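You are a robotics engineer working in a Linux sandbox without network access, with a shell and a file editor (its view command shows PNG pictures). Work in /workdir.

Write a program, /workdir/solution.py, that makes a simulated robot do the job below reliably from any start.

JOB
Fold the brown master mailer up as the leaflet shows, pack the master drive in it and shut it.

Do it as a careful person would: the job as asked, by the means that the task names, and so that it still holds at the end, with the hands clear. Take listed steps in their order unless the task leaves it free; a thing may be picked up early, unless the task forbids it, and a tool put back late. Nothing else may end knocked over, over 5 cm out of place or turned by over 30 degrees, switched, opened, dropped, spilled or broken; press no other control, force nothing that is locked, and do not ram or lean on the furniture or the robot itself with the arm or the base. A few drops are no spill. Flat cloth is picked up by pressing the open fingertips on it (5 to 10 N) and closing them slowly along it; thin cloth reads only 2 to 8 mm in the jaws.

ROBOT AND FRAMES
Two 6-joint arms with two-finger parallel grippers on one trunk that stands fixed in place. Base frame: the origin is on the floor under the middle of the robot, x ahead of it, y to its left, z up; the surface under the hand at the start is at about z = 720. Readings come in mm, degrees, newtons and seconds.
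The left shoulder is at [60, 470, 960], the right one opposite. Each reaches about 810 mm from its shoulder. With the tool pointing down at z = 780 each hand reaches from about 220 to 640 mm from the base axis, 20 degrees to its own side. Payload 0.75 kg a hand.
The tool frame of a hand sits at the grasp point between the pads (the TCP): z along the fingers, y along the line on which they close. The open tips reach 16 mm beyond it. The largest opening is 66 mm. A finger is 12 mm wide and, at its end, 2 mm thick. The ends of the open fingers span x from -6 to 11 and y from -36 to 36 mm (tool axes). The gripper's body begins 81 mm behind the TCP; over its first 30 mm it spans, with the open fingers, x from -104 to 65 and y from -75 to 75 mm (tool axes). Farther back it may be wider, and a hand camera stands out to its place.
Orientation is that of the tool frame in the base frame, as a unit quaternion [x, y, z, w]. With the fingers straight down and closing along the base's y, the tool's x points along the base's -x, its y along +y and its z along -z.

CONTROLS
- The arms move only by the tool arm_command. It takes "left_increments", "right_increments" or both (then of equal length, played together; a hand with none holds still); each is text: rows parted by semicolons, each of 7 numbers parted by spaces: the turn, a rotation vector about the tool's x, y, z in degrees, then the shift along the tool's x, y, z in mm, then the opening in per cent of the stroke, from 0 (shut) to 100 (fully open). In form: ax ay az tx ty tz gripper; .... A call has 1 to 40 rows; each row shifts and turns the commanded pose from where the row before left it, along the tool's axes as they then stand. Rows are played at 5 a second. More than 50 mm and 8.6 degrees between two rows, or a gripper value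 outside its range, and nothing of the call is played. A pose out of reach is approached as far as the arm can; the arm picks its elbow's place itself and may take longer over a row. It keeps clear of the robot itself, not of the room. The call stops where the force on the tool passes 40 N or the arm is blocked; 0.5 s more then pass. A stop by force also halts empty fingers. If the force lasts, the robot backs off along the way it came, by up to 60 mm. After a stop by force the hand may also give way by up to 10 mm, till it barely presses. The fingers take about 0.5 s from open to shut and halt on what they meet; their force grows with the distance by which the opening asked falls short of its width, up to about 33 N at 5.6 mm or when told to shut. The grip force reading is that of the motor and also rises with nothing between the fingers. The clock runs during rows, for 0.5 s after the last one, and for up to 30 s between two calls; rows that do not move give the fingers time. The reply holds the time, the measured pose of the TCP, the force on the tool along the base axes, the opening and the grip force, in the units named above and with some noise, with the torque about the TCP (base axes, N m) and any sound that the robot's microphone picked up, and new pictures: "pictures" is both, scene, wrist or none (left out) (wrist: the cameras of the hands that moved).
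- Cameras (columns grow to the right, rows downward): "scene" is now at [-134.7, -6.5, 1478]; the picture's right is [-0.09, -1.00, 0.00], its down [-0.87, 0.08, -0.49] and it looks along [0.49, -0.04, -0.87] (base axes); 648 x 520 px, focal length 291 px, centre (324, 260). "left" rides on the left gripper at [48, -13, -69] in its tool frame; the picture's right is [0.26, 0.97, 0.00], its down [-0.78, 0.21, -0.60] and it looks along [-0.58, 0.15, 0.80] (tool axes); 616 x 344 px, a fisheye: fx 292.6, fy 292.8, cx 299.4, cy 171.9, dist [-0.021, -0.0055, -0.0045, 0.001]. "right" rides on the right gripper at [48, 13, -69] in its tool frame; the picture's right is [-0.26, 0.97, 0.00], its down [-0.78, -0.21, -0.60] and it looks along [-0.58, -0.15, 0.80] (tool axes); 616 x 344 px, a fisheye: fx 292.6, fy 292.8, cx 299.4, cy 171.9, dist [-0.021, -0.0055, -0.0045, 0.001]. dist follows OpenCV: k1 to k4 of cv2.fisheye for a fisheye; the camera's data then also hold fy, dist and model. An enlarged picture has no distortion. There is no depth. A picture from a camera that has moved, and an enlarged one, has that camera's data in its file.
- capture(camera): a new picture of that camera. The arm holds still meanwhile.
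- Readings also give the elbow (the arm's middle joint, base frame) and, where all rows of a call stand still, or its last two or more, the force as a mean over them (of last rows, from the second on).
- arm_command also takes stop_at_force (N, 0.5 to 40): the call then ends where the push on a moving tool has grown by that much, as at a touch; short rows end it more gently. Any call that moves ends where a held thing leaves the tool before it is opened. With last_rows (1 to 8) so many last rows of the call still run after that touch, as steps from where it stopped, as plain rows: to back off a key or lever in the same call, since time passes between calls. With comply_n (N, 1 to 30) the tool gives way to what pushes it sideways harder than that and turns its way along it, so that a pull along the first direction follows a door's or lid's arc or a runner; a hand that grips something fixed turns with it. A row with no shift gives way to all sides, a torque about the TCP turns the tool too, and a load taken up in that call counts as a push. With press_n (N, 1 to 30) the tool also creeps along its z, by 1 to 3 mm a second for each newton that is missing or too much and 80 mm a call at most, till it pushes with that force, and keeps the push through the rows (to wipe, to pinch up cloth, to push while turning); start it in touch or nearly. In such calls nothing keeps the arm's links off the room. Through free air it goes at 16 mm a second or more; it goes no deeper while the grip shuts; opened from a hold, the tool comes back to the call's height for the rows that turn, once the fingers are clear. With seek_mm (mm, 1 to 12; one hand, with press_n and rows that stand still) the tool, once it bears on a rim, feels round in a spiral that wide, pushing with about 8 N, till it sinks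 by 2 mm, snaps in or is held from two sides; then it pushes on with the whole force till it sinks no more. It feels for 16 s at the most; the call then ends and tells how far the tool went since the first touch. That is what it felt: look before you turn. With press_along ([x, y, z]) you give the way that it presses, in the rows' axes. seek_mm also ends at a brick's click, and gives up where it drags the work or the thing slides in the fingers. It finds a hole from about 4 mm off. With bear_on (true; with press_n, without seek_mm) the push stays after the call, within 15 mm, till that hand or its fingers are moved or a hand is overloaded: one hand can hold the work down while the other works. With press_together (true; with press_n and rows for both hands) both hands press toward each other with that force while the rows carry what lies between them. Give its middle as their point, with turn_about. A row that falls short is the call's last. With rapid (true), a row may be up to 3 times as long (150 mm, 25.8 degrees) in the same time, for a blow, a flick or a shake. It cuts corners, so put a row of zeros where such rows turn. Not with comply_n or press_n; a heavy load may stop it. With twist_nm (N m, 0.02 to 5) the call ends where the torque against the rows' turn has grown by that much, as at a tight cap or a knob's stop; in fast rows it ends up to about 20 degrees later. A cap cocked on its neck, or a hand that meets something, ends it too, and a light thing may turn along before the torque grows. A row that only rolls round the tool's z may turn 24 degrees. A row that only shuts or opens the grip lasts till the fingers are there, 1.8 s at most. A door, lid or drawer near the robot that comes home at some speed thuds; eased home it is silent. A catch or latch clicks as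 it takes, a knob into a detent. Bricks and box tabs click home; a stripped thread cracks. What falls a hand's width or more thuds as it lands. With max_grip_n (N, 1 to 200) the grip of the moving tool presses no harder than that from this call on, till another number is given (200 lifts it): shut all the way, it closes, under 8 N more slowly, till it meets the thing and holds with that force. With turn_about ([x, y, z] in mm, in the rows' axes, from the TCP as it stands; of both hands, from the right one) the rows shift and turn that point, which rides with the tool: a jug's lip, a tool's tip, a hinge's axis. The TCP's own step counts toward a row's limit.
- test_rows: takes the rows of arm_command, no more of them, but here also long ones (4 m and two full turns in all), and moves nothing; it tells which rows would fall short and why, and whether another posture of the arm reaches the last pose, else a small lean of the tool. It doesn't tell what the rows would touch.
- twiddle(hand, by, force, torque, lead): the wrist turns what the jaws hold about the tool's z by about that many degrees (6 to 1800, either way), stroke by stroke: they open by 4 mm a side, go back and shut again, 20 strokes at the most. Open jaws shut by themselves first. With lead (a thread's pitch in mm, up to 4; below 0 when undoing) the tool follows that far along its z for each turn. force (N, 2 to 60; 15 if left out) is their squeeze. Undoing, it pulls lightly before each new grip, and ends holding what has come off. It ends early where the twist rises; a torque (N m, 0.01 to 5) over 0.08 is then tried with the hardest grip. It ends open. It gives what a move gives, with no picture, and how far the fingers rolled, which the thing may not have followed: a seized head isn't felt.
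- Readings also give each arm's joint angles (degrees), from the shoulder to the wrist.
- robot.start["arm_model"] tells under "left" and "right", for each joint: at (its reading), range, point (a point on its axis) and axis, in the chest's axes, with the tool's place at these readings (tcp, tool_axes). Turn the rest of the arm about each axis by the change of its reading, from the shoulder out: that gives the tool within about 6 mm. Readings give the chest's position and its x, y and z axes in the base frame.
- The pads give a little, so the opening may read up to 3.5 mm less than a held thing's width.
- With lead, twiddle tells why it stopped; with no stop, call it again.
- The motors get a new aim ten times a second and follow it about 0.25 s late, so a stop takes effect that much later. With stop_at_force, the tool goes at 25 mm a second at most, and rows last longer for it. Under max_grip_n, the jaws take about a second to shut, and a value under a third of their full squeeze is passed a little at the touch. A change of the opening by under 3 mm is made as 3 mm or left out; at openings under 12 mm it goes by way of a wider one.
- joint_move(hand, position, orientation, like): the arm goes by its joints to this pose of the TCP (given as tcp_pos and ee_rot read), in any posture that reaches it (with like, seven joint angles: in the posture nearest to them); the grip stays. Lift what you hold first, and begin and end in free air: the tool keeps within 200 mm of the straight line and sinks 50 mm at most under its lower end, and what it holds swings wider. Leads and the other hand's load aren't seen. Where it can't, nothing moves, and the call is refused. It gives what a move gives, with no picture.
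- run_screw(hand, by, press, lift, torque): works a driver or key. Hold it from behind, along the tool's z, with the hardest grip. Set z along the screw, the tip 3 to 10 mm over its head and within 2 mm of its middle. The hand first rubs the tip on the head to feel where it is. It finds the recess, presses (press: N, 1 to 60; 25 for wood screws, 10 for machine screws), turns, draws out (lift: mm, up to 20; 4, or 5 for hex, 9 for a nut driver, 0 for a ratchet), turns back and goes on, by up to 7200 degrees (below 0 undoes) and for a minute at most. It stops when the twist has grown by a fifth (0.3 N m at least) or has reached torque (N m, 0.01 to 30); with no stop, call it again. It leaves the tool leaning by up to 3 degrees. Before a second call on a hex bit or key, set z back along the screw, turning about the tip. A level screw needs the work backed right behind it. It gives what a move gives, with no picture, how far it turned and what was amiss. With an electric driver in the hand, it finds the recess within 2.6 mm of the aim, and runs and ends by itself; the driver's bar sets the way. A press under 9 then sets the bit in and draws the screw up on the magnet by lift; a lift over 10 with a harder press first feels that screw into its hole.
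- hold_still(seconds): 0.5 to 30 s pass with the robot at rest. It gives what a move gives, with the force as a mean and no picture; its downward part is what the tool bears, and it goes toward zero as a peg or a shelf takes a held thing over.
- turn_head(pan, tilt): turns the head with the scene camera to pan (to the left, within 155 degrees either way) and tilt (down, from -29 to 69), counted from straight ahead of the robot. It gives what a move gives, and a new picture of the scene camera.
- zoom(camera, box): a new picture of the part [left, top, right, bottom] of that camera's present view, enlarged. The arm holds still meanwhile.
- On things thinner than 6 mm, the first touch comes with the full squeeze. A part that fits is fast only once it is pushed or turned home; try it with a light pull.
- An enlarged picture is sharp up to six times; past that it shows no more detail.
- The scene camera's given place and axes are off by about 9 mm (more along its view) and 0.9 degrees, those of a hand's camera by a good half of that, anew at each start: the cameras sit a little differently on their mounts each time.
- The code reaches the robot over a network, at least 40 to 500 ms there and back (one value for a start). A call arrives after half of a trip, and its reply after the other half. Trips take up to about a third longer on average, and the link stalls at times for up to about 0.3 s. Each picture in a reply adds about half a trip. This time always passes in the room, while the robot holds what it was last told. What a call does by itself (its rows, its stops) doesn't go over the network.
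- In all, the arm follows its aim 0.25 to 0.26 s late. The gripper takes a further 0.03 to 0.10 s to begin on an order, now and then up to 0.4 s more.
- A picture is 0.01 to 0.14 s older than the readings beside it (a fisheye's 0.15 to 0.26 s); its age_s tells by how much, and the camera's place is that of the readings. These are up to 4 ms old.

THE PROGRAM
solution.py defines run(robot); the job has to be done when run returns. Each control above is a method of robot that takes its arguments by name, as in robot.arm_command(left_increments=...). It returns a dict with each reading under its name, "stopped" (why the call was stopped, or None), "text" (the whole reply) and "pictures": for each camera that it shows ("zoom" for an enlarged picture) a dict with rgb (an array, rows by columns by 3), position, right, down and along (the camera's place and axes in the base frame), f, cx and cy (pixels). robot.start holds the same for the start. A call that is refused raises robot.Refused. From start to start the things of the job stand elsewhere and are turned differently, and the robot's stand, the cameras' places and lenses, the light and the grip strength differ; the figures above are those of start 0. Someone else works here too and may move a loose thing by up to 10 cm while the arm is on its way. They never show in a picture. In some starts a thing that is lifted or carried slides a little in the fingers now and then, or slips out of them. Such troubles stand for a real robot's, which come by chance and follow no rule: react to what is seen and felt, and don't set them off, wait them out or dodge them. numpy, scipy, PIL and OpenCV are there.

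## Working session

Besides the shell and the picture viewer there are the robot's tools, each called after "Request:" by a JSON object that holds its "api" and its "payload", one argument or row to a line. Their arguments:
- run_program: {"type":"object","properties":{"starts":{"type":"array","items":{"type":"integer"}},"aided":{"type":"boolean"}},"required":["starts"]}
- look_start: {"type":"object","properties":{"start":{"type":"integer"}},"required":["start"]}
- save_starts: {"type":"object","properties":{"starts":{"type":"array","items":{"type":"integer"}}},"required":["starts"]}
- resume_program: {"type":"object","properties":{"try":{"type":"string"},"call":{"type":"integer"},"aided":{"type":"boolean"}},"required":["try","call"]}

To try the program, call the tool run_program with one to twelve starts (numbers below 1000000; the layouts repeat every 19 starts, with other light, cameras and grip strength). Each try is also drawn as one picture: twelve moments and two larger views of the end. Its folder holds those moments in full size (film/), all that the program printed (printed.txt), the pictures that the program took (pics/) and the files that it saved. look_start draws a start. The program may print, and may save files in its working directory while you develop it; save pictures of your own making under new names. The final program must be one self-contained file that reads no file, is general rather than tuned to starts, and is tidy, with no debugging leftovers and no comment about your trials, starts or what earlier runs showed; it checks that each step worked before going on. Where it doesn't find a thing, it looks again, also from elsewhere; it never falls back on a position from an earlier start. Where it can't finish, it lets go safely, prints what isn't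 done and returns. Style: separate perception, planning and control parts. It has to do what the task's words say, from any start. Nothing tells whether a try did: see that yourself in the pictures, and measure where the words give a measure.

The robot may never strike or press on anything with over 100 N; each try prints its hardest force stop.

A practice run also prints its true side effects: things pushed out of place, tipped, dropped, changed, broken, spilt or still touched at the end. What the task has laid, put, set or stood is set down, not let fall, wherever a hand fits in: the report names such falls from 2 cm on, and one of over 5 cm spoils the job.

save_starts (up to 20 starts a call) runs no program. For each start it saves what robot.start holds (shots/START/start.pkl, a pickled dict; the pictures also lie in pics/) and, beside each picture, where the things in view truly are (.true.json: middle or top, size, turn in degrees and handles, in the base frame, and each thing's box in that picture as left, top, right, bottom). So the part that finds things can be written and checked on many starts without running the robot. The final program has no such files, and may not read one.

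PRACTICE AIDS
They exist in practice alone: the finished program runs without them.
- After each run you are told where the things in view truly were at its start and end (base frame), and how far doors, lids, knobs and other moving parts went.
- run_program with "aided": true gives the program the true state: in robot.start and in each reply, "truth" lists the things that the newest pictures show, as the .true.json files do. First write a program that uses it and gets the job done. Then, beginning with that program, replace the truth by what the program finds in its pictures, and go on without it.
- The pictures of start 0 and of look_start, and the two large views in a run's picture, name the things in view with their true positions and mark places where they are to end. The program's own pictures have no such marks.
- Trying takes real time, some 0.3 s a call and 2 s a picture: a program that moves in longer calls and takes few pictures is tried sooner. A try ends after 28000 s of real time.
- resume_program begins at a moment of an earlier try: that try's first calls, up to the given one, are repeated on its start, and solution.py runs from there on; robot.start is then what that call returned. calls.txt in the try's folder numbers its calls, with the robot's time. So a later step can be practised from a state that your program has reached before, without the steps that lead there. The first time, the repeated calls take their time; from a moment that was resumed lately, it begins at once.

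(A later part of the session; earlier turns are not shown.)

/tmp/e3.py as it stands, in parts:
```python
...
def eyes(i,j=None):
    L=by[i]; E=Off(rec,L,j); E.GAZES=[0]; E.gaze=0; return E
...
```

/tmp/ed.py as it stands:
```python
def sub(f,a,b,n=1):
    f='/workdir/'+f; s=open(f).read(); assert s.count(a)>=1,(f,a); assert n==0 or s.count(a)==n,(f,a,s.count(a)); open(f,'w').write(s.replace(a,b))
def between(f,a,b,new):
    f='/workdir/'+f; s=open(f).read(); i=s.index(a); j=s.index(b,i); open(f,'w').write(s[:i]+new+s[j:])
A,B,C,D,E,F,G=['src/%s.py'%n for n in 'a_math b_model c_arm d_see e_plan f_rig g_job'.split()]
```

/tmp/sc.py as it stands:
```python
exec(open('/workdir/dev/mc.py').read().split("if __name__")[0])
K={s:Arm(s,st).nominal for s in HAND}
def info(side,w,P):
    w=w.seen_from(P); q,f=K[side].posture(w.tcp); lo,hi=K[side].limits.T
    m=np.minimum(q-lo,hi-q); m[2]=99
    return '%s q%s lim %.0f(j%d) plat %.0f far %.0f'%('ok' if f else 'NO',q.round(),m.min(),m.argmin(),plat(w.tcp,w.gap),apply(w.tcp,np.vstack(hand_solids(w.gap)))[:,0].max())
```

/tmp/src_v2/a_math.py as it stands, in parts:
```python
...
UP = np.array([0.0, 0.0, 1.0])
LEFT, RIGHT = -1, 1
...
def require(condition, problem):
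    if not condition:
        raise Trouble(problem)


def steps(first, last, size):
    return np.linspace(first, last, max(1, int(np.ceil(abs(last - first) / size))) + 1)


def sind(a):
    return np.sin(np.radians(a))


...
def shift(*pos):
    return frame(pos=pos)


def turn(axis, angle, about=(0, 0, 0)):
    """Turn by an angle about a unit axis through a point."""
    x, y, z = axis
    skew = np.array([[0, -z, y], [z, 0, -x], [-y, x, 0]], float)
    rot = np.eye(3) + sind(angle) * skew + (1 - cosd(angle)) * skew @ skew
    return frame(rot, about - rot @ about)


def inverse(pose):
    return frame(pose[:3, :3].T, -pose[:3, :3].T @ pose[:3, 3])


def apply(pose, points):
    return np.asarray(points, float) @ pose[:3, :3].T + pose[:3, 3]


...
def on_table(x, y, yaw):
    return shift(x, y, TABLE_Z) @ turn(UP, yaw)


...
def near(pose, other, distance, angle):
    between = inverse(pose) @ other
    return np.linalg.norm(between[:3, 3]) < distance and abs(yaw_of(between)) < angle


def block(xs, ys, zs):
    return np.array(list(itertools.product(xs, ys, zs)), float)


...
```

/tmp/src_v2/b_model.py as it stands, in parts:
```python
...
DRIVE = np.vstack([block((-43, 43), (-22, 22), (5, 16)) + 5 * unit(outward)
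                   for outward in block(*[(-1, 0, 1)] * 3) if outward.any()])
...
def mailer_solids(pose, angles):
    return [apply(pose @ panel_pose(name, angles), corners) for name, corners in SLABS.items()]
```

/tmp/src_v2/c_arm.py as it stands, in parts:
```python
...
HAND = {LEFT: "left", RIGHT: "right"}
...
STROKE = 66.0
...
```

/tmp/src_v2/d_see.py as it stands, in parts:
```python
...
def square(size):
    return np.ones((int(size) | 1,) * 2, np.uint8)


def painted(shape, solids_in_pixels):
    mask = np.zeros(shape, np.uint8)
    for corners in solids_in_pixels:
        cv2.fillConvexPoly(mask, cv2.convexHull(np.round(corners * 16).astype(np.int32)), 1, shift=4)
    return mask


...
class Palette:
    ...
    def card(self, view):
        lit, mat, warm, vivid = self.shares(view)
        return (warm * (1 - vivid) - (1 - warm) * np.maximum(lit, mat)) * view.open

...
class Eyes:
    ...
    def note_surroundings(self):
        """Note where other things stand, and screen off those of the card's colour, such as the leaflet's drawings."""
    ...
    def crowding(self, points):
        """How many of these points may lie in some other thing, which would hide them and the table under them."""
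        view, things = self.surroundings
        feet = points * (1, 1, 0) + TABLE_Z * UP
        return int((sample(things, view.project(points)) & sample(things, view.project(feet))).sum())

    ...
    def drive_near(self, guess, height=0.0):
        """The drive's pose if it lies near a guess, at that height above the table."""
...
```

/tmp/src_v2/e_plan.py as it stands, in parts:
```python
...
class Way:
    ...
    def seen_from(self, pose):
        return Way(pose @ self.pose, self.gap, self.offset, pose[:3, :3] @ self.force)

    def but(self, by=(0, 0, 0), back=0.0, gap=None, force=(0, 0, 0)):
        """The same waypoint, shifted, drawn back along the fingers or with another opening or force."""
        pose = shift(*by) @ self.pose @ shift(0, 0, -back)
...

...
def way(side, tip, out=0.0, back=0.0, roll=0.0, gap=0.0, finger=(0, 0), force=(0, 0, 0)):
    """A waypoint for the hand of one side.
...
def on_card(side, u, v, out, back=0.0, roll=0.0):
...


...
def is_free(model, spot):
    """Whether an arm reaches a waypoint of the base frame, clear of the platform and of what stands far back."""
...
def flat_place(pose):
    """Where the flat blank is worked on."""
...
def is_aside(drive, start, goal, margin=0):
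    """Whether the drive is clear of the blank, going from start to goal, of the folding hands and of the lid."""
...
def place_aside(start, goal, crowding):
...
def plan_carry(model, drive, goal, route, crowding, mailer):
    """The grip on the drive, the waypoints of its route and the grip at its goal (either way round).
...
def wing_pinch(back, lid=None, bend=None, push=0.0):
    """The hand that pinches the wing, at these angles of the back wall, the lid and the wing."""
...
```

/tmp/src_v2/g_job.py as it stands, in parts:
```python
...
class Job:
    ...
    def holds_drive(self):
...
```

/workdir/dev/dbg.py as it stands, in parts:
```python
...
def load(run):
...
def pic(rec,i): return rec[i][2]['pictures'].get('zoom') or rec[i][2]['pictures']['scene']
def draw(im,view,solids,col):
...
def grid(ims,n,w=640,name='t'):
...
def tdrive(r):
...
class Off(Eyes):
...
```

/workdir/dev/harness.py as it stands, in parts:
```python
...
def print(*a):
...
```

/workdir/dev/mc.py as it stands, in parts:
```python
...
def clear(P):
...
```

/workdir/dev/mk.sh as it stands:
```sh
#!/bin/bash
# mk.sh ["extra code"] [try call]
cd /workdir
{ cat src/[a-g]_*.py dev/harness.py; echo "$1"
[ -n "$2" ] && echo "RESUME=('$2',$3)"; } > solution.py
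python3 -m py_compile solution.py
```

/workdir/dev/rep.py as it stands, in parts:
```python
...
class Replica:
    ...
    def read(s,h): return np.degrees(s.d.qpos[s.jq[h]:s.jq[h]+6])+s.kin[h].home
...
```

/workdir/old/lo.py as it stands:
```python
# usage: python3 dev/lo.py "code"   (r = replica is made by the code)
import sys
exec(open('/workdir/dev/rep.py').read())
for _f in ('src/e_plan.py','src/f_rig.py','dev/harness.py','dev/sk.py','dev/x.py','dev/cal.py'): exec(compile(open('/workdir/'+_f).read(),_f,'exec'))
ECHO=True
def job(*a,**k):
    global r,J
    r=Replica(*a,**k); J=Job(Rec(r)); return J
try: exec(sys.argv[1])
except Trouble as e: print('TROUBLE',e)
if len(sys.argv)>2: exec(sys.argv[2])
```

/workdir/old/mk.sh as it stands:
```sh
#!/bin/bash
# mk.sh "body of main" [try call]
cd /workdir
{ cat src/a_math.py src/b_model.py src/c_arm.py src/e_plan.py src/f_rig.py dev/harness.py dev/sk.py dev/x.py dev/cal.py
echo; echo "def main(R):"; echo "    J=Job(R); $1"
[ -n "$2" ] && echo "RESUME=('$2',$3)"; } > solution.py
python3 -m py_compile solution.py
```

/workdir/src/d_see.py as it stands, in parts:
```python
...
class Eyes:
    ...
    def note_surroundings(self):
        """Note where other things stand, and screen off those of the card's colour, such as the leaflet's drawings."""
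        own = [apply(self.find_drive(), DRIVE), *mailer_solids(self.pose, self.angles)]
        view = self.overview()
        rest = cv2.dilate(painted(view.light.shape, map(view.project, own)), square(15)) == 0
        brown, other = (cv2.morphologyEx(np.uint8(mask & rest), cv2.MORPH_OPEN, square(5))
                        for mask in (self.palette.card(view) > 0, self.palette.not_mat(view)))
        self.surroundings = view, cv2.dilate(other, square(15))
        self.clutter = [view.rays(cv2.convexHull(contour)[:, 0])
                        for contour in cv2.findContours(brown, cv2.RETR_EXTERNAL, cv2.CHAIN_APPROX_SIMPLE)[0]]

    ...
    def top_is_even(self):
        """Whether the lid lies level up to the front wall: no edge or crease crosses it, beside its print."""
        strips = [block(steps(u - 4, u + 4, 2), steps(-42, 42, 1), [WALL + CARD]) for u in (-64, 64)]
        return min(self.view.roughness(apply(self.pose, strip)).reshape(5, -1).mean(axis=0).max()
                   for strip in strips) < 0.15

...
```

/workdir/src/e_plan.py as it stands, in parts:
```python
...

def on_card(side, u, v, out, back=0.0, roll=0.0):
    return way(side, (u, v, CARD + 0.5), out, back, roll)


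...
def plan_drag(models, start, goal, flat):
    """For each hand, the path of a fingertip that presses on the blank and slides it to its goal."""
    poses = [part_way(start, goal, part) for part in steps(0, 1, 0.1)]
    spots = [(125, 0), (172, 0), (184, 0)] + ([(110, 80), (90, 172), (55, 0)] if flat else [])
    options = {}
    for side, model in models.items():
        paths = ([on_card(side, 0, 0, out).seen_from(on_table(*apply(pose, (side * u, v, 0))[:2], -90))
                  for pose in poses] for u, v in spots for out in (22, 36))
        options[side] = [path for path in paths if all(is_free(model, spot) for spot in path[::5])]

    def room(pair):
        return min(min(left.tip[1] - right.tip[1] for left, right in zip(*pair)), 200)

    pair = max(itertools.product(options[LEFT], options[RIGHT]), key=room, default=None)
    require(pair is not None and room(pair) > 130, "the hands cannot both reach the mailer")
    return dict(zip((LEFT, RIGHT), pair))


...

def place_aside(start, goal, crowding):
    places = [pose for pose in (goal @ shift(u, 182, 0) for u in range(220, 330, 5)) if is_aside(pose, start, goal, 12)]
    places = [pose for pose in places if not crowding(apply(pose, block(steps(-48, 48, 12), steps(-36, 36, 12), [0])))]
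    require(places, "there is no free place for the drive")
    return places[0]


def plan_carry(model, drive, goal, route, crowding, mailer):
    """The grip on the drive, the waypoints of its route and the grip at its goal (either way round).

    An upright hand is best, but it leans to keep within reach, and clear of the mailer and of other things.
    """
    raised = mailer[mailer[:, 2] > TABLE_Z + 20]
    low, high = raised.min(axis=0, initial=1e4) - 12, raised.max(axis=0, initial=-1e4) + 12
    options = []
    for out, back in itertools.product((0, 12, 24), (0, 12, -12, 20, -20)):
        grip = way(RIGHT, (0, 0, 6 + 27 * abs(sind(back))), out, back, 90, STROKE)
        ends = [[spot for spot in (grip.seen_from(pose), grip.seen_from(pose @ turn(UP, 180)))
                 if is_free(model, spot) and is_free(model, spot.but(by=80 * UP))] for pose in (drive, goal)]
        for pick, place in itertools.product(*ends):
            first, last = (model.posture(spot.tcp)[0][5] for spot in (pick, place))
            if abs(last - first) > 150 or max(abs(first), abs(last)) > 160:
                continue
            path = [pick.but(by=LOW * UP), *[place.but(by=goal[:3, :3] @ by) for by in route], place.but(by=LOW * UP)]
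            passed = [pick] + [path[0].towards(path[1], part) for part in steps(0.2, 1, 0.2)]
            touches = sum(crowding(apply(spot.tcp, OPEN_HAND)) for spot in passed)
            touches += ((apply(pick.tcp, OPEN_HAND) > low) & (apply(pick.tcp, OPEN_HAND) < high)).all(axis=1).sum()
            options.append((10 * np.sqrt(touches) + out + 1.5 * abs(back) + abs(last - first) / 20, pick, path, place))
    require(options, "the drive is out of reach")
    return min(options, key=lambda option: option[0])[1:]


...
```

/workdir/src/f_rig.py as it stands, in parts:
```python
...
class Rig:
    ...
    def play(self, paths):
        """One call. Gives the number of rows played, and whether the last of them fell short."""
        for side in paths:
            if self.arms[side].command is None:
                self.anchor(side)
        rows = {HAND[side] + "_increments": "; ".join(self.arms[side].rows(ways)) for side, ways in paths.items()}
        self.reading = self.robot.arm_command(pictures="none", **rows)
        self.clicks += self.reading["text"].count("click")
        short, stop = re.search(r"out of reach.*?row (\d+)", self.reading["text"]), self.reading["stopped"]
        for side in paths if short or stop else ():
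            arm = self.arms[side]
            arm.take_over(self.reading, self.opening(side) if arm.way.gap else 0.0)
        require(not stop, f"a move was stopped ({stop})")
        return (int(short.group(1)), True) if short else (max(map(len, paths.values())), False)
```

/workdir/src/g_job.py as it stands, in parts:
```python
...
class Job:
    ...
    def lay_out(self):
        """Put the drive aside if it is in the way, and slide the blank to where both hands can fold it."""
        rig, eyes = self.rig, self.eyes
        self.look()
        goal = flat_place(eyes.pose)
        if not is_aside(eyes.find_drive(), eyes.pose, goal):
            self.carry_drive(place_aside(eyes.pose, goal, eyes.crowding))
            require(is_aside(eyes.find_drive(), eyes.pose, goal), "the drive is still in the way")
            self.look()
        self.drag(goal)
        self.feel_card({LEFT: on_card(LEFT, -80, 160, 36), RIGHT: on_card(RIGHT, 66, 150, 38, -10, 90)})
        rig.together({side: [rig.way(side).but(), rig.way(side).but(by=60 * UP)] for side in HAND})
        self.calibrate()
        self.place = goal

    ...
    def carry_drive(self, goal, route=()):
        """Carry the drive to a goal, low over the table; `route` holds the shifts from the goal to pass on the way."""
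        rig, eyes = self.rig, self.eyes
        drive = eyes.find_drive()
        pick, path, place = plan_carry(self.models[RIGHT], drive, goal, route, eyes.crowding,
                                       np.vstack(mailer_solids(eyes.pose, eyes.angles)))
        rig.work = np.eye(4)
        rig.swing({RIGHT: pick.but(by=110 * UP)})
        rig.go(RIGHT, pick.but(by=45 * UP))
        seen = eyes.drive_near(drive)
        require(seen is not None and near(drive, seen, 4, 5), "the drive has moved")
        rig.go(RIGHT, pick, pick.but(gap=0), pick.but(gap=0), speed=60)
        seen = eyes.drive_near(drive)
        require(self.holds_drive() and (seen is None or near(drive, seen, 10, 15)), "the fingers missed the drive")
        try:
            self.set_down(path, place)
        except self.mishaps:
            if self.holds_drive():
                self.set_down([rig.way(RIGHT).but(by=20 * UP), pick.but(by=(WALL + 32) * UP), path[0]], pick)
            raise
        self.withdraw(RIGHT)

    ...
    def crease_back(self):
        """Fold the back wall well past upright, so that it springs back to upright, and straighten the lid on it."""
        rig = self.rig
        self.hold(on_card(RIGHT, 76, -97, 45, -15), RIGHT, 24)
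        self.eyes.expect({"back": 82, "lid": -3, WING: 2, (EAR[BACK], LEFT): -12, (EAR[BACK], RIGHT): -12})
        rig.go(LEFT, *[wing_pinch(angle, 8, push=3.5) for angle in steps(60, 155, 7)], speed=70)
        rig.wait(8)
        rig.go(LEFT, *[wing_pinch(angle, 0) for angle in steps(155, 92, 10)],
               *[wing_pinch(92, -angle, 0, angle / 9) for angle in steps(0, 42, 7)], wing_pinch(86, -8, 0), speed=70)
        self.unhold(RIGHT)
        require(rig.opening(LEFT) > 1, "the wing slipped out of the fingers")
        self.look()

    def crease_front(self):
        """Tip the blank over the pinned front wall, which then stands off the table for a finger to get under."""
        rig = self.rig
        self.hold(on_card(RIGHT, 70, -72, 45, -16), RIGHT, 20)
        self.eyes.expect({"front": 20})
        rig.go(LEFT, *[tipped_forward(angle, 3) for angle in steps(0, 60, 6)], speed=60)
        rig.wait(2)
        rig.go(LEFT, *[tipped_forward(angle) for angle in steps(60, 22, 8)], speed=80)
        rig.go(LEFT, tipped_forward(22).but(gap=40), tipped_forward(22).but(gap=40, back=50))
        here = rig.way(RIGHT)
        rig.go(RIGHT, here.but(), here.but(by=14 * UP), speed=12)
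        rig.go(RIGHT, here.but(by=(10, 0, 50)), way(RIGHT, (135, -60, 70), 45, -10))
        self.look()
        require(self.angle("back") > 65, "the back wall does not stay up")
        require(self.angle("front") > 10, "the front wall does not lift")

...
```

```bash
cd /workdir; grep -h "out of reach" runs/041_start52/out.txt | head -2; python3 - <<'E'
import pickle
L=pickle.load(open('/workdir/runs/041_start52/rec.pkl','rb')); print(L[150][2]['text'][:600]); print(L[149][2]['right_joint angles'])
E
cat > /tmp/g1.py <<'E'
exec(open('/tmp/sc.py').read())
drive=on_table(246,-168,122)
for out in (0,12,24,34):
  for back in (0,10,-10):
    grip=way(RIGHT,(0,0,5+27*abs(sind(back))),out,back,90,STROKE)
    for f in (0,180):
        P=drive@turn(UP,f); print(out,back,f,is_free(K[RIGHT],grip.seen_from(P)),is_free(K[RIGHT],grip.seen_from(P).but(by=80*UP)),info(RIGHT,grip,P))
E
python3 /tmp/g1.py
```

```text
150 347 seat_tabs B=88 |r 87 -9 33 e -106 21 -97 F -2 1 1 o15 right hand out of reach, approached as far as the arm can: row 1 (row 1: the arm can't take that pose from this posture; short by 0.0 mm and 3.0 degrees)
time: 347.0
left_tcp_pos: [310.9, 100.4, 764.6]
left_ee_rot: [-0.667, 0.717, -0.142, -0.149]
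left_wrist_force: [0.1, -1.6, -1.0]
left_wrist_torque: [0.01, -0.08, 0.01]
left_opening: 2.2
left_grasp_force: 31.7
left_joint angles: [48.6, 30.9, 0.0, 112.0, 41.1, 25.5, 98.7]
left_elbow: [195.9, 315.9, 1186.9]
right_tcp_pos: [359.5, -30.3, 769.1]
right_ee_rot: [0.017, 0.97, -0.096, 0.222]
right_wrist_force: [-0.8, -2.2, -0.5]
right_wrist_torque: [0.08, -0.02, 0.09]
right_opening: 14.9
right_grasp_force: 0.1
right_joint angles: [65.9, 50.7, 0.0, 71.3, -31.9, 62.3, 84.1]
right_elbow: [170.0, -223.7, 1
[65.9, 50.7, 0.0, 71.3, -32.1, 62.2, 84.2]
0 0 0 False True ok q[ 58.  28. 120.   0.  32. 116.] lim 42(j1) plat -9 far 329
0 0 180 False True ok q[ 59.  29. 119.  -0.  32. -63.] lim 41(j1) plat -12 far 323
0 10 0 False True ok q[ 61.  25. 127. -14.  20. 132.] lim 43(j5) plat -22 far 312
0 10 180 False True ok q[ 56.  32. 111.   6.  46. -70.] lim 38(j1) plat 2 far 340
0 -10 0 False True ok q[ 56.  32. 112.   6.  46. 109.] lim 38(j1) plat 5 far 352
0 -10 180 False True ok q[ 62.  25. 127. -15.  20. -47.] lim 45(j1) plat -24 far 309
12 0 0 False True ok q[ 64.  31. 115. -15.  42. 134.] lim 39(j1) plat -19 far 316
12 0 180 False True ok q[ 52.  28. 123.  25.  27. -92.] lim 42(j1) plat -2 far 336
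12 10 0 False True ok q[ 67.  28. 122. -29.  33. 152.] lim 23(j5) plat -29 far 302
12 10 180 True True ok q[ 50.  31. 115.  22.  42. -88.] lim 39(j1) plat 12 far 351
12 -10 0 False True ok q[ 61.  35. 107.  -7.  53. 123.] lim 35(j1) plat -6 far 336
12 -10 180 False True ok q[ 54.  24. 131.  32.  13. -99.] lim 46(j1) plat -15 far 320
24 0 0 False True ok q[ 69.  36. 108. -24.  53. 145.] lim 30(j5) plat -29 far 306
24 0 180 True True ok q[  45.   29.  126.   52.   30. -124.] lim 41(j1) plat 8 far 348
24 10 0 False True ok q[ 72.  33. 115. -34.  46. 160.] lim 15(j5) plat -39 far 292
24 10 180 True True ok q[  44.   32.  118.   39.   42. -108.] lim 38(j1) plat 22 far 368
24 -10 0 False True ok q[ 66.  39. 101. -16.  62. 132.] lim 31(j1) plat -15 far 321
24 -10 180 False True ok q[  47.   26.  133.   75.   21. -149.] lim 26(j5) plat -5 far 332
34 0 0 False False ok q[ 73.  41. 102. -28.  63. 150.] lim 25(j5) plat -36 far 298
34 0 180 True True ok q[  39.   32.  126.   66.   37. -142.] lim 33(j5) plat 16 far 356
34 10 0 False False ok q[ 76.  38. 109. -36.  58. 163.] lim 12(j5) plat -45 far 284
34 10 180 True True ok q[  39.   34.  119.   52.   46. -124.] lim 36(j1) plat 30 far 383
34 -10 0 False False ok q[ 70.  43.  96. -21.  71. 138.] lim 27(j1) plat -24 far 310
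34 -10 180 False True ok q[  40.   29.  133.   85.   32. -165.] lim 10(j5) plat 4 far 342
```

```bash
cd /workdir; cat > /tmp/g2.py <<'E'
exec(open('/workdir/dev/dbg.py').read())
ims=[]
for run in sys.argv[1:]:
    rec,looks=load(run); L=looks[0]; E=Off(rec,L); E.angles={n:0. for n in E.angles}; E.pose=L['out'][0]; E.expected={}; E.clutter=[]
    d=tdrive(rec[27][2]) or tdrive(rec[26][2]); D=on_table(*d['centre'][:2],d['yaw']); E.find_drive=lambda:D; E.i=27; E.gaze=E.GAZES[0]
    E.note_surroundings(); v,th=E.surroundings; im=pic(rec,27)['rgb'].copy(); im[th>0,2]=255
    goal=flat_place(E.pose)
    for u in range(220,330,5):
        p=goal@shift(u,182,0); a=is_aside(p,E.pose,goal,12); c=E.crowding(apply(p, block(steps(-48, 48, 12), steps(-36, 36, 12), [0])))
        if a: print(run,u,p[:2,3],c); draw(im,v,[apply(p,DRIVE)],(255,0,0)); break
    ims.append(im)
grid(ims,3,640,'u')
E
python3 /tmp/g2.py 041_start53 041_start48 041_start56
```

```text
041_start53 230 [ 492. -122.] 1
041_start48 230 [ 492. -122.] 0
041_start56 230 [ 492. -122.] 0
```

View /workdir/pics/u.png

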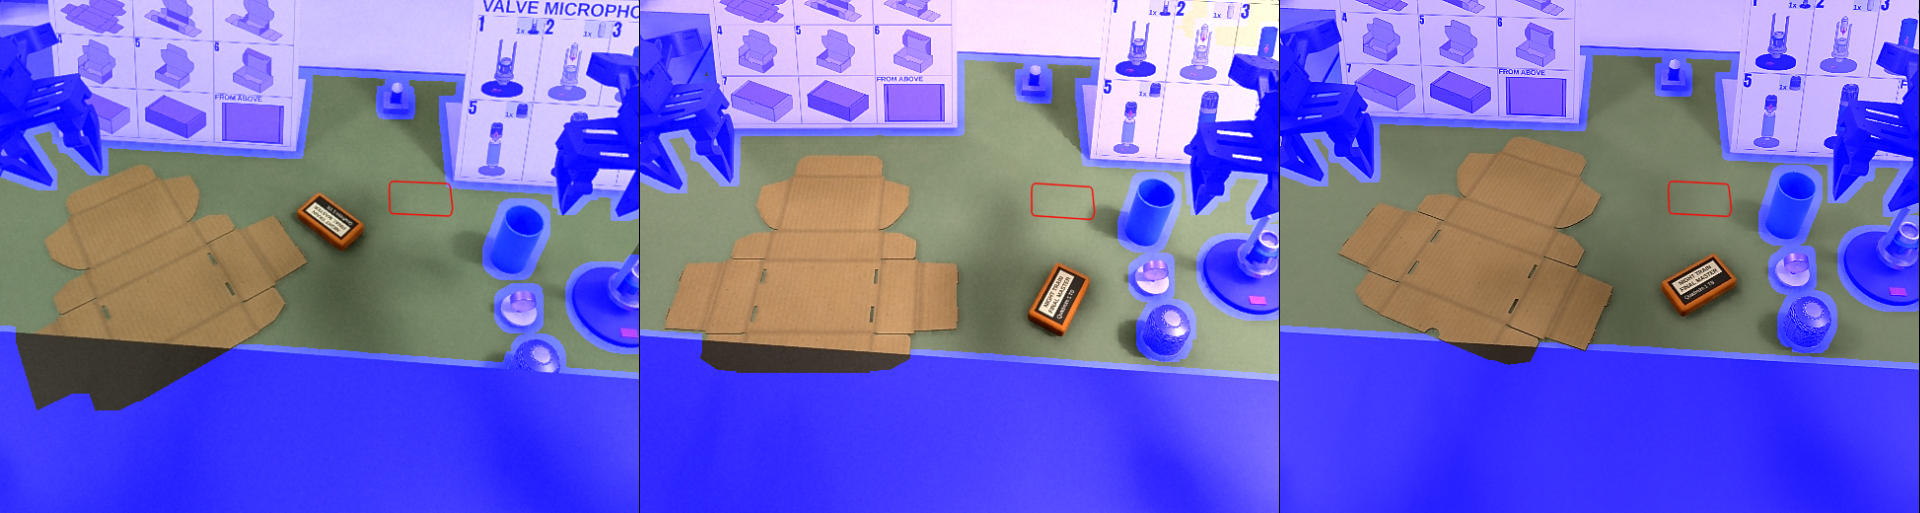

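```bash
cd /workdir; python3 - <<'E'
exec(open('/tmp/ed.py').read())
between(E,"def place_aside(","def plan_carry(",'''def place_aside(start, goal, crowding):
    def crowded(pose):
        return crowding(apply(pose, block(steps(-48, 48, 12), steps(-36, 36, 12), [0])))

    places = [goal @ shift(u, 182, 0) for u in range(220, 330, 5)]
    places = [pose for pose in places if is_aside(pose, start, goal, 12) and crowded(pose) < 8]
    require(places, "there is no free place for the drive")
    return min(places, key=crowded)


''')
sub(E,"itertools.product((0, 12, 24), (0, 12, -12, 20, -20))","itertools.product((0, 12, 24, 34), (0, 10, -10))")
sub(E,"6 + 27 * abs(sind(back))","6 + 21 * abs(sind(back))")
sub(E,"spots = [(125, 0), (172, 0), (184, 0)] + ([(110, 80), (90, 172), (55, 0)] if flat else [])","spots = [(120, 0), (172, 0), (184, 0)] + ([(110, 80), (97, 172), (55, 0)] if flat else [])")
sub(E,'''def on_card(side, u, v, out, back=0.0, roll=0.0):
''','''def on_card(side, u, v, out, back=0.0, roll=0.0):
    """A fingertip on flat card. It has to keep well off the creases, in which it would lodge."""
''')
sub(G,"on_card(LEFT, -80, 160, 36), RIGHT: on_card(RIGHT, 66, 150, 38, -10, 90)","on_card(LEFT, -98, 168, 36), RIGHT: on_card(RIGHT, 60, 150, 38, -10, 90)")
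sub(G,"on_card(RIGHT, 76, -97, 45, -15)","on_card(RIGHT, 106, -86, 42, -15)")
sub(G,"on_card(RIGHT, 70, -72, 45, -16)","on_card(RIGHT, 62, -73, 43, -16)")
sub(G,'''        seen = eyes.drive_near(drive)
        require(self.holds_drive() and (seen is None or near(drive, seen, 10, 15)), "the fingers missed the drive")
''','''        require(self.holds_drive(), "the fingers missed the drive")
''')
sub(F,"for side in paths if short or stop else ():","for side in HAND if stop else paths if short else ():")
sub(D,"for strip in strips) < 0.15","for strip in strips) < 0.25")
E
cat > /tmp/g3.py <<'E'
exec(open('/tmp/sc.py').read())
import json
def cr(p): return int((clear(p)[0]<10).sum())
for n in range(19):
    T={t['name']:t for t in json.load(open('/workdir/shots/%d/pics/000_scene.true.json'%n))['things']}
    b,d=T['brown master mailer'],T['master drive']; B=on_table(*b['centre'][:2],b['yaw']); D=on_table(*d['centre'][:2],d['yaw']); NOW.update(n=n,drive=None)
    goal=flat_place(B)
    if is_aside(D,B,goal): print(n,'aside'); continue
    try:
        pl=place_aside(B,goal,cr); pick,path,place=plan_carry(K[RIGHT],D,pl,(),cr,np.vstack(mailer_solids(B,{})))
        z=(inverse(D)@pick.pose)[:3,2]; print(n,d['centre'],d['yaw'],pl[:2,3],'lean along %.0f across %.0f'%tuple(np.degrees(np.arcsin(z[:2]))),info(RIGHT,pick,np.eye(4)),info(RIGHT,place,np.eye(4)))
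    except Trouble as e: print(n,e)
E
python3 /tmp/g3.py
```

```text
0 [388.0, -261.0, 730.0] -3.0 [ 492. -185.] lean along 0 across 0 ok q[ 32.  32. 111.   0.  37.  35.] lim 38(j1) plat 99 far 507 ok q[ 33.  50.  74.   0.  56. 123.] lim 20(j1) plat 99 far 568
1 [246.0, -168.0, 730.0] 122.0 [ 492. -152.] lean along 24 across -0 ok q[  45.   29.  126.   51.   30. -123.] lim 41(j1) plat 8 far 348 ok q[ 28.  48.  83.  32.  43. -84.] lim 22(j1) plat 99 far 568
2 [305.0, -241.0, 730.0] 24.0 [ 492. -122.] lean along 0 across 0 ok q[ 43.  27. 123.   0.  30.  19.] lim 43(j1) plat 60 far 423 ok q[ 39.  58.  58.  -0.  65. -51.] lim 12(j1) plat 99 far 568
3 [293.0, -152.0, 730.0] -99.0 [ 492. -122.] lean along 0 across 0 ok q[ 54.  33. 109.  -0.  38. -27.] lim 37(j1) plat 36 far 373 ok q[ 39.  58.  58.  -0.  65. -51.] lim 12(j1) plat 99 far 568
4 [366.0, -249.0, 730.0] 8.0 [ 492. -200.] lean along 0 across 0 ok q[ 36.  31. 113.   0.  36.  28.] lim 39(j1) plat 99 far 486 ok q[ 32.  49.  76.  -0.  55. -58.] lim 21(j1) plat 99 far 568
5 [392.0, -247.0, 730.0] 13.0 [ 492. -240.] lean along 0 across 0 ok q[ 34.  34. 108.   0.  39.  21.] lim 36(j1) plat 99 far 512 ok q[ 28.  45.  83.  -0.  52. -62.] lim 25(j1) plat 99 far 568
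6 [467.0, -90.0, 730.0] 107.0 [ 492. -122.] lean along 0 across 0 ok q[ 43.  58.  57.  -0.  65. -64.] lim 12(j1) plat 99 far 547 ok q[ 39.  58.  58.  -0.  65. -51.] lim 12(j1) plat 99 far 568
7 [491.0, -219.0, 730.0] -123.0 [ 492. -185.] lean along 0 across 0 ok q[ 30.  47.  79.  -0.  54. -27.] lim 23(j1) plat 99 far 575 ok q[ 34.  50.  73.  -0.  57. -56.] lim 20(j1) plat 99 far 568
8 [410.0, -192.0, 730.0] -6.0 [ 492. -122.] lean along 0 across 0 ok q[  39.   39.   97.   -0.   44. -135.] lim 31(j1) plat 99 far 475 ok q[ 39.  58.  58.  -0.  65. -51.] lim 12(j1) plat 99 far 568
9 [472.0, -147.0, 730.0] -13.0 [ 492. -167.] lean along 0 across 0 ok q[38. 51. 71.  0. 58. 51.] lim 19(j1) plat 99 far 592 ok q[ 35.  51.  71.   0.  58. 125.] lim 19(j1) plat 99 far 568
10 [319.0, -111.0, 730.0] -27.0 [ 492. -122.] lean along 0 across 0 ok q[ 55.  39.  97.  -0.  44. -98.] lim 31(j1) plat 26 far 385 ok q[ 39.  58.  58.  -0.  65. -51.] lim 12(j1) plat 99 far 568
11 [261.0, -158.0, 730.0] -126.0 [ 492. -122.] lean along 0 across 0 ok q[ 57.  30. 115.   0.  35.   3.] lim 40(j1) plat 7 far 350 ok q[ 39.  58.  58.  -0.  65. -51.] lim 12(j1) plat 99 far 568
12 aside
13 [510.0, -91.0, 730.0] -94.0 [ 492. -122.] lean along -12 across -0 ok q[ 37.  59.  56.  11.  58. -54.] lim 11(j1) plat 99 far 587 ok q[ 35.  52.  69.  12.  52. -62.] lim 18(j1) plat 99 far 568
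14 [306.0, -287.0, 730.0] -85.0 [ 492. -185.] lean along 0 across 0 ok q[ 37.  24. 130.  -0.  26. -58.] lim 46(j1) plat 50 far 384 ok q[ 34.  50.  73.  -0.  57. -56.] lim 20(j1) plat 99 far 568
15 [440.0, 25.0, 730.0] 52.0 [ 492. -122.] lean along 24 across -0 ok q[53. 56. 65. -0. 35.  1.] lim 14(j1) plat 99 far 497 ok q[ 31.  50.  78.  30.  44. -79.] lim 20(j1) plat 99 far 568
16 [294.0, -136.0, 730.0] -26.0 [ 492. -122.] lean along 0 across 0 ok q[ 55.  34. 106.   0.  39.  80.] lim 36(j1) plat 50 far 411 ok q[ 39.  57.  59.   0.  64. 129.] lim 13(j1) plat 99 far 568
17 [384.0, -76.0, 730.0] -141.0 [ 492. -122.] lean along 0 across 0 ok q[51. 49. 75.  0. 56. 11.] lim 21(j1) plat 99 far 491 ok q[ 39.  58.  58.  -0.  65. -51.] lim 12(j1) plat 99 far 568
18 [331.0, -109.0, 730.0] -55.0 [ 492. -122.] lean along 0 across 0 ok q[ 53.  40.  95.  -0.  46. -72.] lim 30(j1) plat 66 far 407 ok q[ 39.  58.  58.  -0.  65. -51.] lim 12(j1) plat 99 far 568
```

```bash
cd /workdir; python3 - <<'E'
exec(open('/tmp/ed.py').read())
sub(D,"        rest = cv2.dilate(painted(view.light.shape, map(view.project, own)), square(15)) == 0\n","        rest = (cv2.dilate(painted(view.light.shape, map(view.project, own)), square(15)) == 0) & (view.open > 0)\n")
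E
cat dev/lo.py | head -120
```

```text
# usage: python3 dev/lo.py "code"
import sys,glob
exec(open('/workdir/dev/rep.py').read())
for _f in sorted(glob.glob('/workdir/src/[d-g]_*.py'))+['/workdir/dev/harness.py']: exec(compile(open(_f).read(),_f,'exec'))
ECHO=True; Eyes=TruthEyes
class _C: touches=[]
def _gb(s):
    s.withdraw(); s.calibration=_C(); s.look()
Job.get_bearings=_gb; Job.calibrate=lambda s:s.look()
def job(*a,**k):
    global r
    r=Replica(*a,**k); J=Job(Rec(r)); J.get_bearings(); return J
def go(first,last,*a,**k):
    J=job(*a,**k); J.place=J.eyes.pose if first>1 else None; J.locked={s for s in HAND if J.angle(('inner',s))>80}
    for name,step in J.steps()[first:last]:
        print('==',name)
        if not J.attempt(name,step): break
TRAY={"front":90,"back":88,"lid":-6,**{(k,s):90 for k in ("front ear","back ear","outer","top","inner") for s in (-1,1)}}
try: exec(sys.argv[1])
except Trouble as e: print('TROUBLE',e)
if len(sys.argv)>2: exec(sys.argv[2])
```

```bash
cd /workdir; (time python3 dev/lo.py "go(2,4,12,pose=(310,108,-90),drive=(492,-122,-90))") 2>&1 | cut -c1-200; grep -n "def \|^class " dev/rep.py
```

```text
1 2 join (310 108 -90) 
2 3 join 
3 6 withdraw |l -212 0 240 e 0 0 0 F 0 0 0 o66 |r 368 0 240 e 0 0 0 F 0 0 0 o66 
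4 6 capt 
== raising the back wall
5 10 pry_wing |l -127 176 100 e 0 0 -0 F 0 0 0 o66 |r 58 169 103 e 0 -1 -0 F 0 0 0 o-1 
6 10 capt 
7 11 hold |r 58 169 21 e 0 -1 -0 F 0 0 0 o-1 
8 14 hold (311 109 -90) |r 57 169 8 e -2 0 4 F -5 4 -26 o-1 R.f+/lid:26
9 14 capt 
10 16 pry_wing |l -126 176 15 e 0 0 -0 F 0 0 0 o66 
11 17 pry_wing |l -126 175 0 e 0 -1 1 F 3 5 -14 o66 L.f+/table:14
12 24 pry_wing lw=8 |l -125 176 2 e 0 0 -0 F 0 0 0 o66 |r 57 170 8 e -2 1 4 F -4 3 -26 o-1 L.f+/l wing:15
13 29 pry_wing lw=60 |l -97 176 28 e 0 0 1 F 5 0 -2 o66 |r 57 170 8 e -3 1 4 F -6 3 -25 o-1 
14 30 pry_wing lw=29 |l -134 176 30 e -1 0 -0 F 0 0 0 o66 
15 30 capt 
16 38 back_wall |l -130 142 12 e 0 0 -0 F 0 0 0 o66 
17 40 unhold |r 58 168 23 e -1 -1 -0 F 0 0 0 o-1 
18 43 hold |r 62 -24 21 e 0 -1 -0 F 0 0 0 o-1 
19 45 hold (312 111 -90) |r 62 -24 8 e -2 0 4 F -7 3 -25 o-1 R.f+/base:19 R.f-/base:6
20 45 capt 
21 47 back_wall |l -96 142 3 e 0 0 -0 F 0 0 0 o66 
22 50 back_wall (313 110 -91) B=3 lid=2 lw=37 |l -89 140 17 e -1 3 1 F -1 -1 -1 o3 L.f-/l wing:16 L.f+/l wing:18
23 57 back_wall (312 111 -90) B=45 lid=5 lw=31 |l -90 108 68 e -5 1 -2 F 2 0 1 o3 
24 59 unhold (309 109 -90) |r 62 -22 23 e 0 -1 -0 F 0 0 0 o-1 
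25 59 capt 
26 62 slide (382 106 -90 t2) B=40 lid=8 |l -91 111 70 e 0 -1 -1 F 0 0 0 o3 |r 61 -18 23 e 0 0 -0 F 0 0 0 o-1 
27 62 capt 
28 65 hold (382 106 -90 t1) |r 106 -86 21 e 0 0 -0 F 0 0 0 o-1 
29 68 hold (382 107 -90 t2) F=2 |r 106 -86 4 e 0 0 1 F -4 2 -29 o-1 R.f-/r front ear:29
30 75 crease_back (381 107 -89) F=-0 B=154 lid=10 lbe=-2 lw=-38 rbe=-2 |l -89 -19 43 e -5 1 3 F 7 5 -13 o3 L.f-/l wing:13
31 83 hold (382 107 -89) 
32 91 crease_back (383 106 -90 t1) B=84 lid=-7 lw=0 |l -92 68 87 e -3 2 1 F 1 0 -1 o3 L.f+/l wing:15
33 94 unhold (382 103 -90 t1) |r 103 -87 23 e 0 0 -0 F 0 0 0 o-1 
34 94 capt 
35 95 hold (382 102 -89 t1) |r 61 -73 21 e 0 0 -0 F 0 0 0 o-1 L.f+/l wing:14 L.f-/l wing:10
36 97 hold (382 102 -90 t1) |r 61 -73 5 e 0 0 1 F -3 1 -22 o-1 R.f-/front:22
37 102 crease_front (335 105 -87 t54) F=53 B=81 lw=-1 rt=-7 ri=-3 |l -91 -3 158 e -5 4 -4 F 3 -3 4 o3 R.d405/r back ear:4 R.d405/r inner:5
38 104 hold (334 105 -87 t54) 
39 107 crease_front (371 104 -89 t20) F=20 lid=-5 ro=2 rt=-1 |l -91 46 127 e -4 3 -0 F 3 0 0 o3 L.f+/l wing:14
40 109 crease_front (373 104 -89 t18) F=17 lw=-5 |l -134 40 143 e 0 0 -0 F 0 0 0 o40 
41 112 crease_front (381 103 -89) |r 62 -73 17 e 0 0 -0 F 0 0 0 o-1 
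42 114 crease_front |r 135 -60 70 e 0 1 -0 F 0 0 0 o-1 
43 114 capt 
== raising the front wall
44 118 front_wall |l -100 -50 130 e 0 0 0 F 0 0 0 o66 |r 135 -21 69 e 0 0 -0 F 0 0 0 o-1 
45 118 capt 
46 120 hold |r 110 9 21 e 0 0 -0 F 0 0 0 o-1 
47 122 hold ro=0 rt=0 ri=-0 |r 110 9 4 e 0 0 0 F -4 3 -25 o-1 R.f-/r outer:12
48 122 capt 
49 125 front_wall (381 104 -89) |l 64 -120 5 e 0 0 -0 F 0 0 0 o66 
50 130 front_wall (383 104 -89) F=146 |l 67 -25 26 e 2 2 2 F 0 5 -8 o47 L.f+/front:9
51 138 hold (383 104 -90) F=148 lw=-6 
52 142 front_wall F=86 |l 65 -76 98 e 0 0 -0 F 0 0 0 o66 
53 144 unhold (383 104 -89) |r 111 9 23 e 1 1 -0 F 0 0 0 o-1 
54 146 front_wall |l -105 -77 129 e 0 0 0 F 0 0 0 o66 
55 146 capt 

real	0m34.791s
user	0m34.393s
sys	0m0.066s
5:def pname(n): return n if isinstance(n,str) else ('l ' if n[1]<0 else 'r ')+n[0]
7:def tname(n): return 'brown master mailer '+(TN[n] if isinstance(n,str) else HAND[n[1]]+' '+TN[n[0]])
8:def S(v): return ' '.join('%.6f'%x for x in np.ravel(v))
9:def quat(R): q=Rotation.from_matrix(R).as_quat(); return S([q[3],*q[:3]])
11:class Refused(Exception): pass
12:class Replica:
14:    def __init__(s,start=12,pose=None,drive=None,ang={},seed=0,err=0.,kcrease=2.8e-5,mucard=.5):
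20:        def mesh(V): meshes.append('<mesh name="m%d" vertex="%s"/>'%(len(meshes),S(np.array(V)/1000))); return 'm%d'%(len(meshes)-1)
21:        def body(n):
31:        def box(nm,x,y,z,c='.25 .25 .28'): return '<geom name="%s" type="box" pos="%s" size="%s" rgba="%s 1" mass=".05" friction=".6 .002 .0001"/>'%(nm,S([np.mean(a)/1e3 for a in (x,y,z)]),S([abs(a[1]-a[0])/2e3 for a in (x,y,z)]),c)
64:    def aim(s,h,q): s.d.ctrl[s.ja[h]:s.ja[h]+6]=np.radians(q-s.kin[h].home)
65:    def fric(s,h):
67:    def tick(s):
78:    def forces(s):
90:    def wait(s,t):
92:    def read(s,h): return np.degrees(s.d.qpos[s.jq[h]:s.jq[h]+6])+s.kin[h].home
93:    def bpose(s,n): b=s.d.body(n); return frame(b.xmat.reshape(3,3),b.xpos*1e3)
94:    def truth(s):
101:    def reply(s,stopped=None):
108:    def follow(s,Q,G,dt=.2):
123:    def arm_command(s,pictures='none',**kw):
134:    def joint_move(s,hand,position,orientation,like=None):
139:    def hold_still(s,seconds): s.wait(seconds); return s.reply()
140:    def capture(s,camera): r=s.reply(); r['pictures']={'scene':s.start['pictures']['scene']}; return r
141:    def zoom(s,camera,box): return s.reply()
142:    def turn_head(s,pan,tilt): return s.capture('scene')
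143:    def render(s,k,eye=(-260,-330,300),at=(0,0,50),f=1.25,w=440,h=330):
152:    def sheet(s,ks,n=3,**kw):
```

```bash
cd /workdir; python3 - <<'E'
exec(open('/tmp/ed.py').read())
sub(G,"on_card(RIGHT, 62, -73, 43, -16)","on_card(RIGHT, 63, -73, 44, -18)")
sub(G,"wing_pinch(86, -8, 0), speed=70)","wing_pinch(92, -8, 0), speed=70)")
E
python3 dev/lo.py "go(2,3,12,pose=(310,108,-90),drive=(492,-122,-90))" 2>&1 | tail -14| cut -c1-200;  python3 dev/mc.py "for n in (1,8,10,14,15): dry(n,n,1,4)"; dev/mk.sh
```

```text
30 75 crease_back (381 107 -89) F=-0 B=154 lid=10 lbe=-2 lw=-38 rbe=-2 |l -89 -19 43 e -5 1 3 F 7 5 -13 o3 L.f-/l wing:13
31 83 hold (382 107 -89) 
32 91 crease_back (382 107 -90 t1) B=88 lid=-4 lw=0 |l -91 61 88 e -4 3 1 F 2 0 -1 o3 L.f+/l wing:15
33 94 unhold (381 102 -89 t1) |r 101 -86 23 e 0 0 -0 F 0 0 0 o-1 
34 94 capt 
35 95 hold (380 102 -89 t1) lw=-1 |r 62 -74 21 e 0 0 -0 F 0 0 0 o-1 
36 98 hold (381 102 -89 t1) |r 61 -74 5 e 0 0 1 F -3 1 -23 o-1 R.f-/front:23
37 103 crease_front (333 102 -88 t55) F=54 B=81 lid=-8 rt=-7 ri=-3 |l -91 -5 159 e -3 4 -3 F 0 -4 4 o3 R.d405/r inner:5
38 105 hold (333 102 -87 t55) 
39 108 crease_front (370 102 -88 t21) F=20 lid=-5 ro=2 rt=-2 |l -91 46 127 e -4 3 -0 F 2 0 0 o3 L.f+/l wing:12
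40 109 crease_front (371 103 -88 t19) F=18 lw=-5 |l -135 41 143 e 0 0 -0 F 0 0 0 o40 
41 113 crease_front (380 102 -88) |r 62 -73 17 e 0 0 -0 F 0 0 0 o-1 
42 114 crease_front |r 134 -60 70 e 0 1 -0 F 0 0 0 o-1 
43 114 capt 
(1, 'feel_card:1438', 'r')  limit 6 rig.together({side: [spot, spot.pressing(8), spot.pressing(8)] for sid
(2, 'back_wall:1500', 'r')  limit 6 platform 3 self.hold(holder, RIGHT, 16)
(2, 'back_wall:1515', 'r')  limit 6 platform 4 self.unhold(RIGHT)
(3, 'front_wall:1584', 'l')  platform -5 rig.go(LEFT, before_front(110).but(by=(0, 10, 0)), before_front(75), b
(3, 'front_wall:1585', 'l')  platform 4 rig.go(LEFT, *[front_push(angle, np.interp(angle, (8, 30, 120, 150), (
(2, 'pry_wing:1527', 'r', 'drive') 13 [10, 15] self.hold(holder, RIGHT, 19)
(2, 'pry_wing:1541', 'r', 'drive') 13 [10, 15] rig.together({LEFT: path, RIGHT: [holder.but(force=holder.fo
(2, 'back_wall:1499', 'r', 'drive') 13 [10, 15] self.unhold(RIGHT)
```

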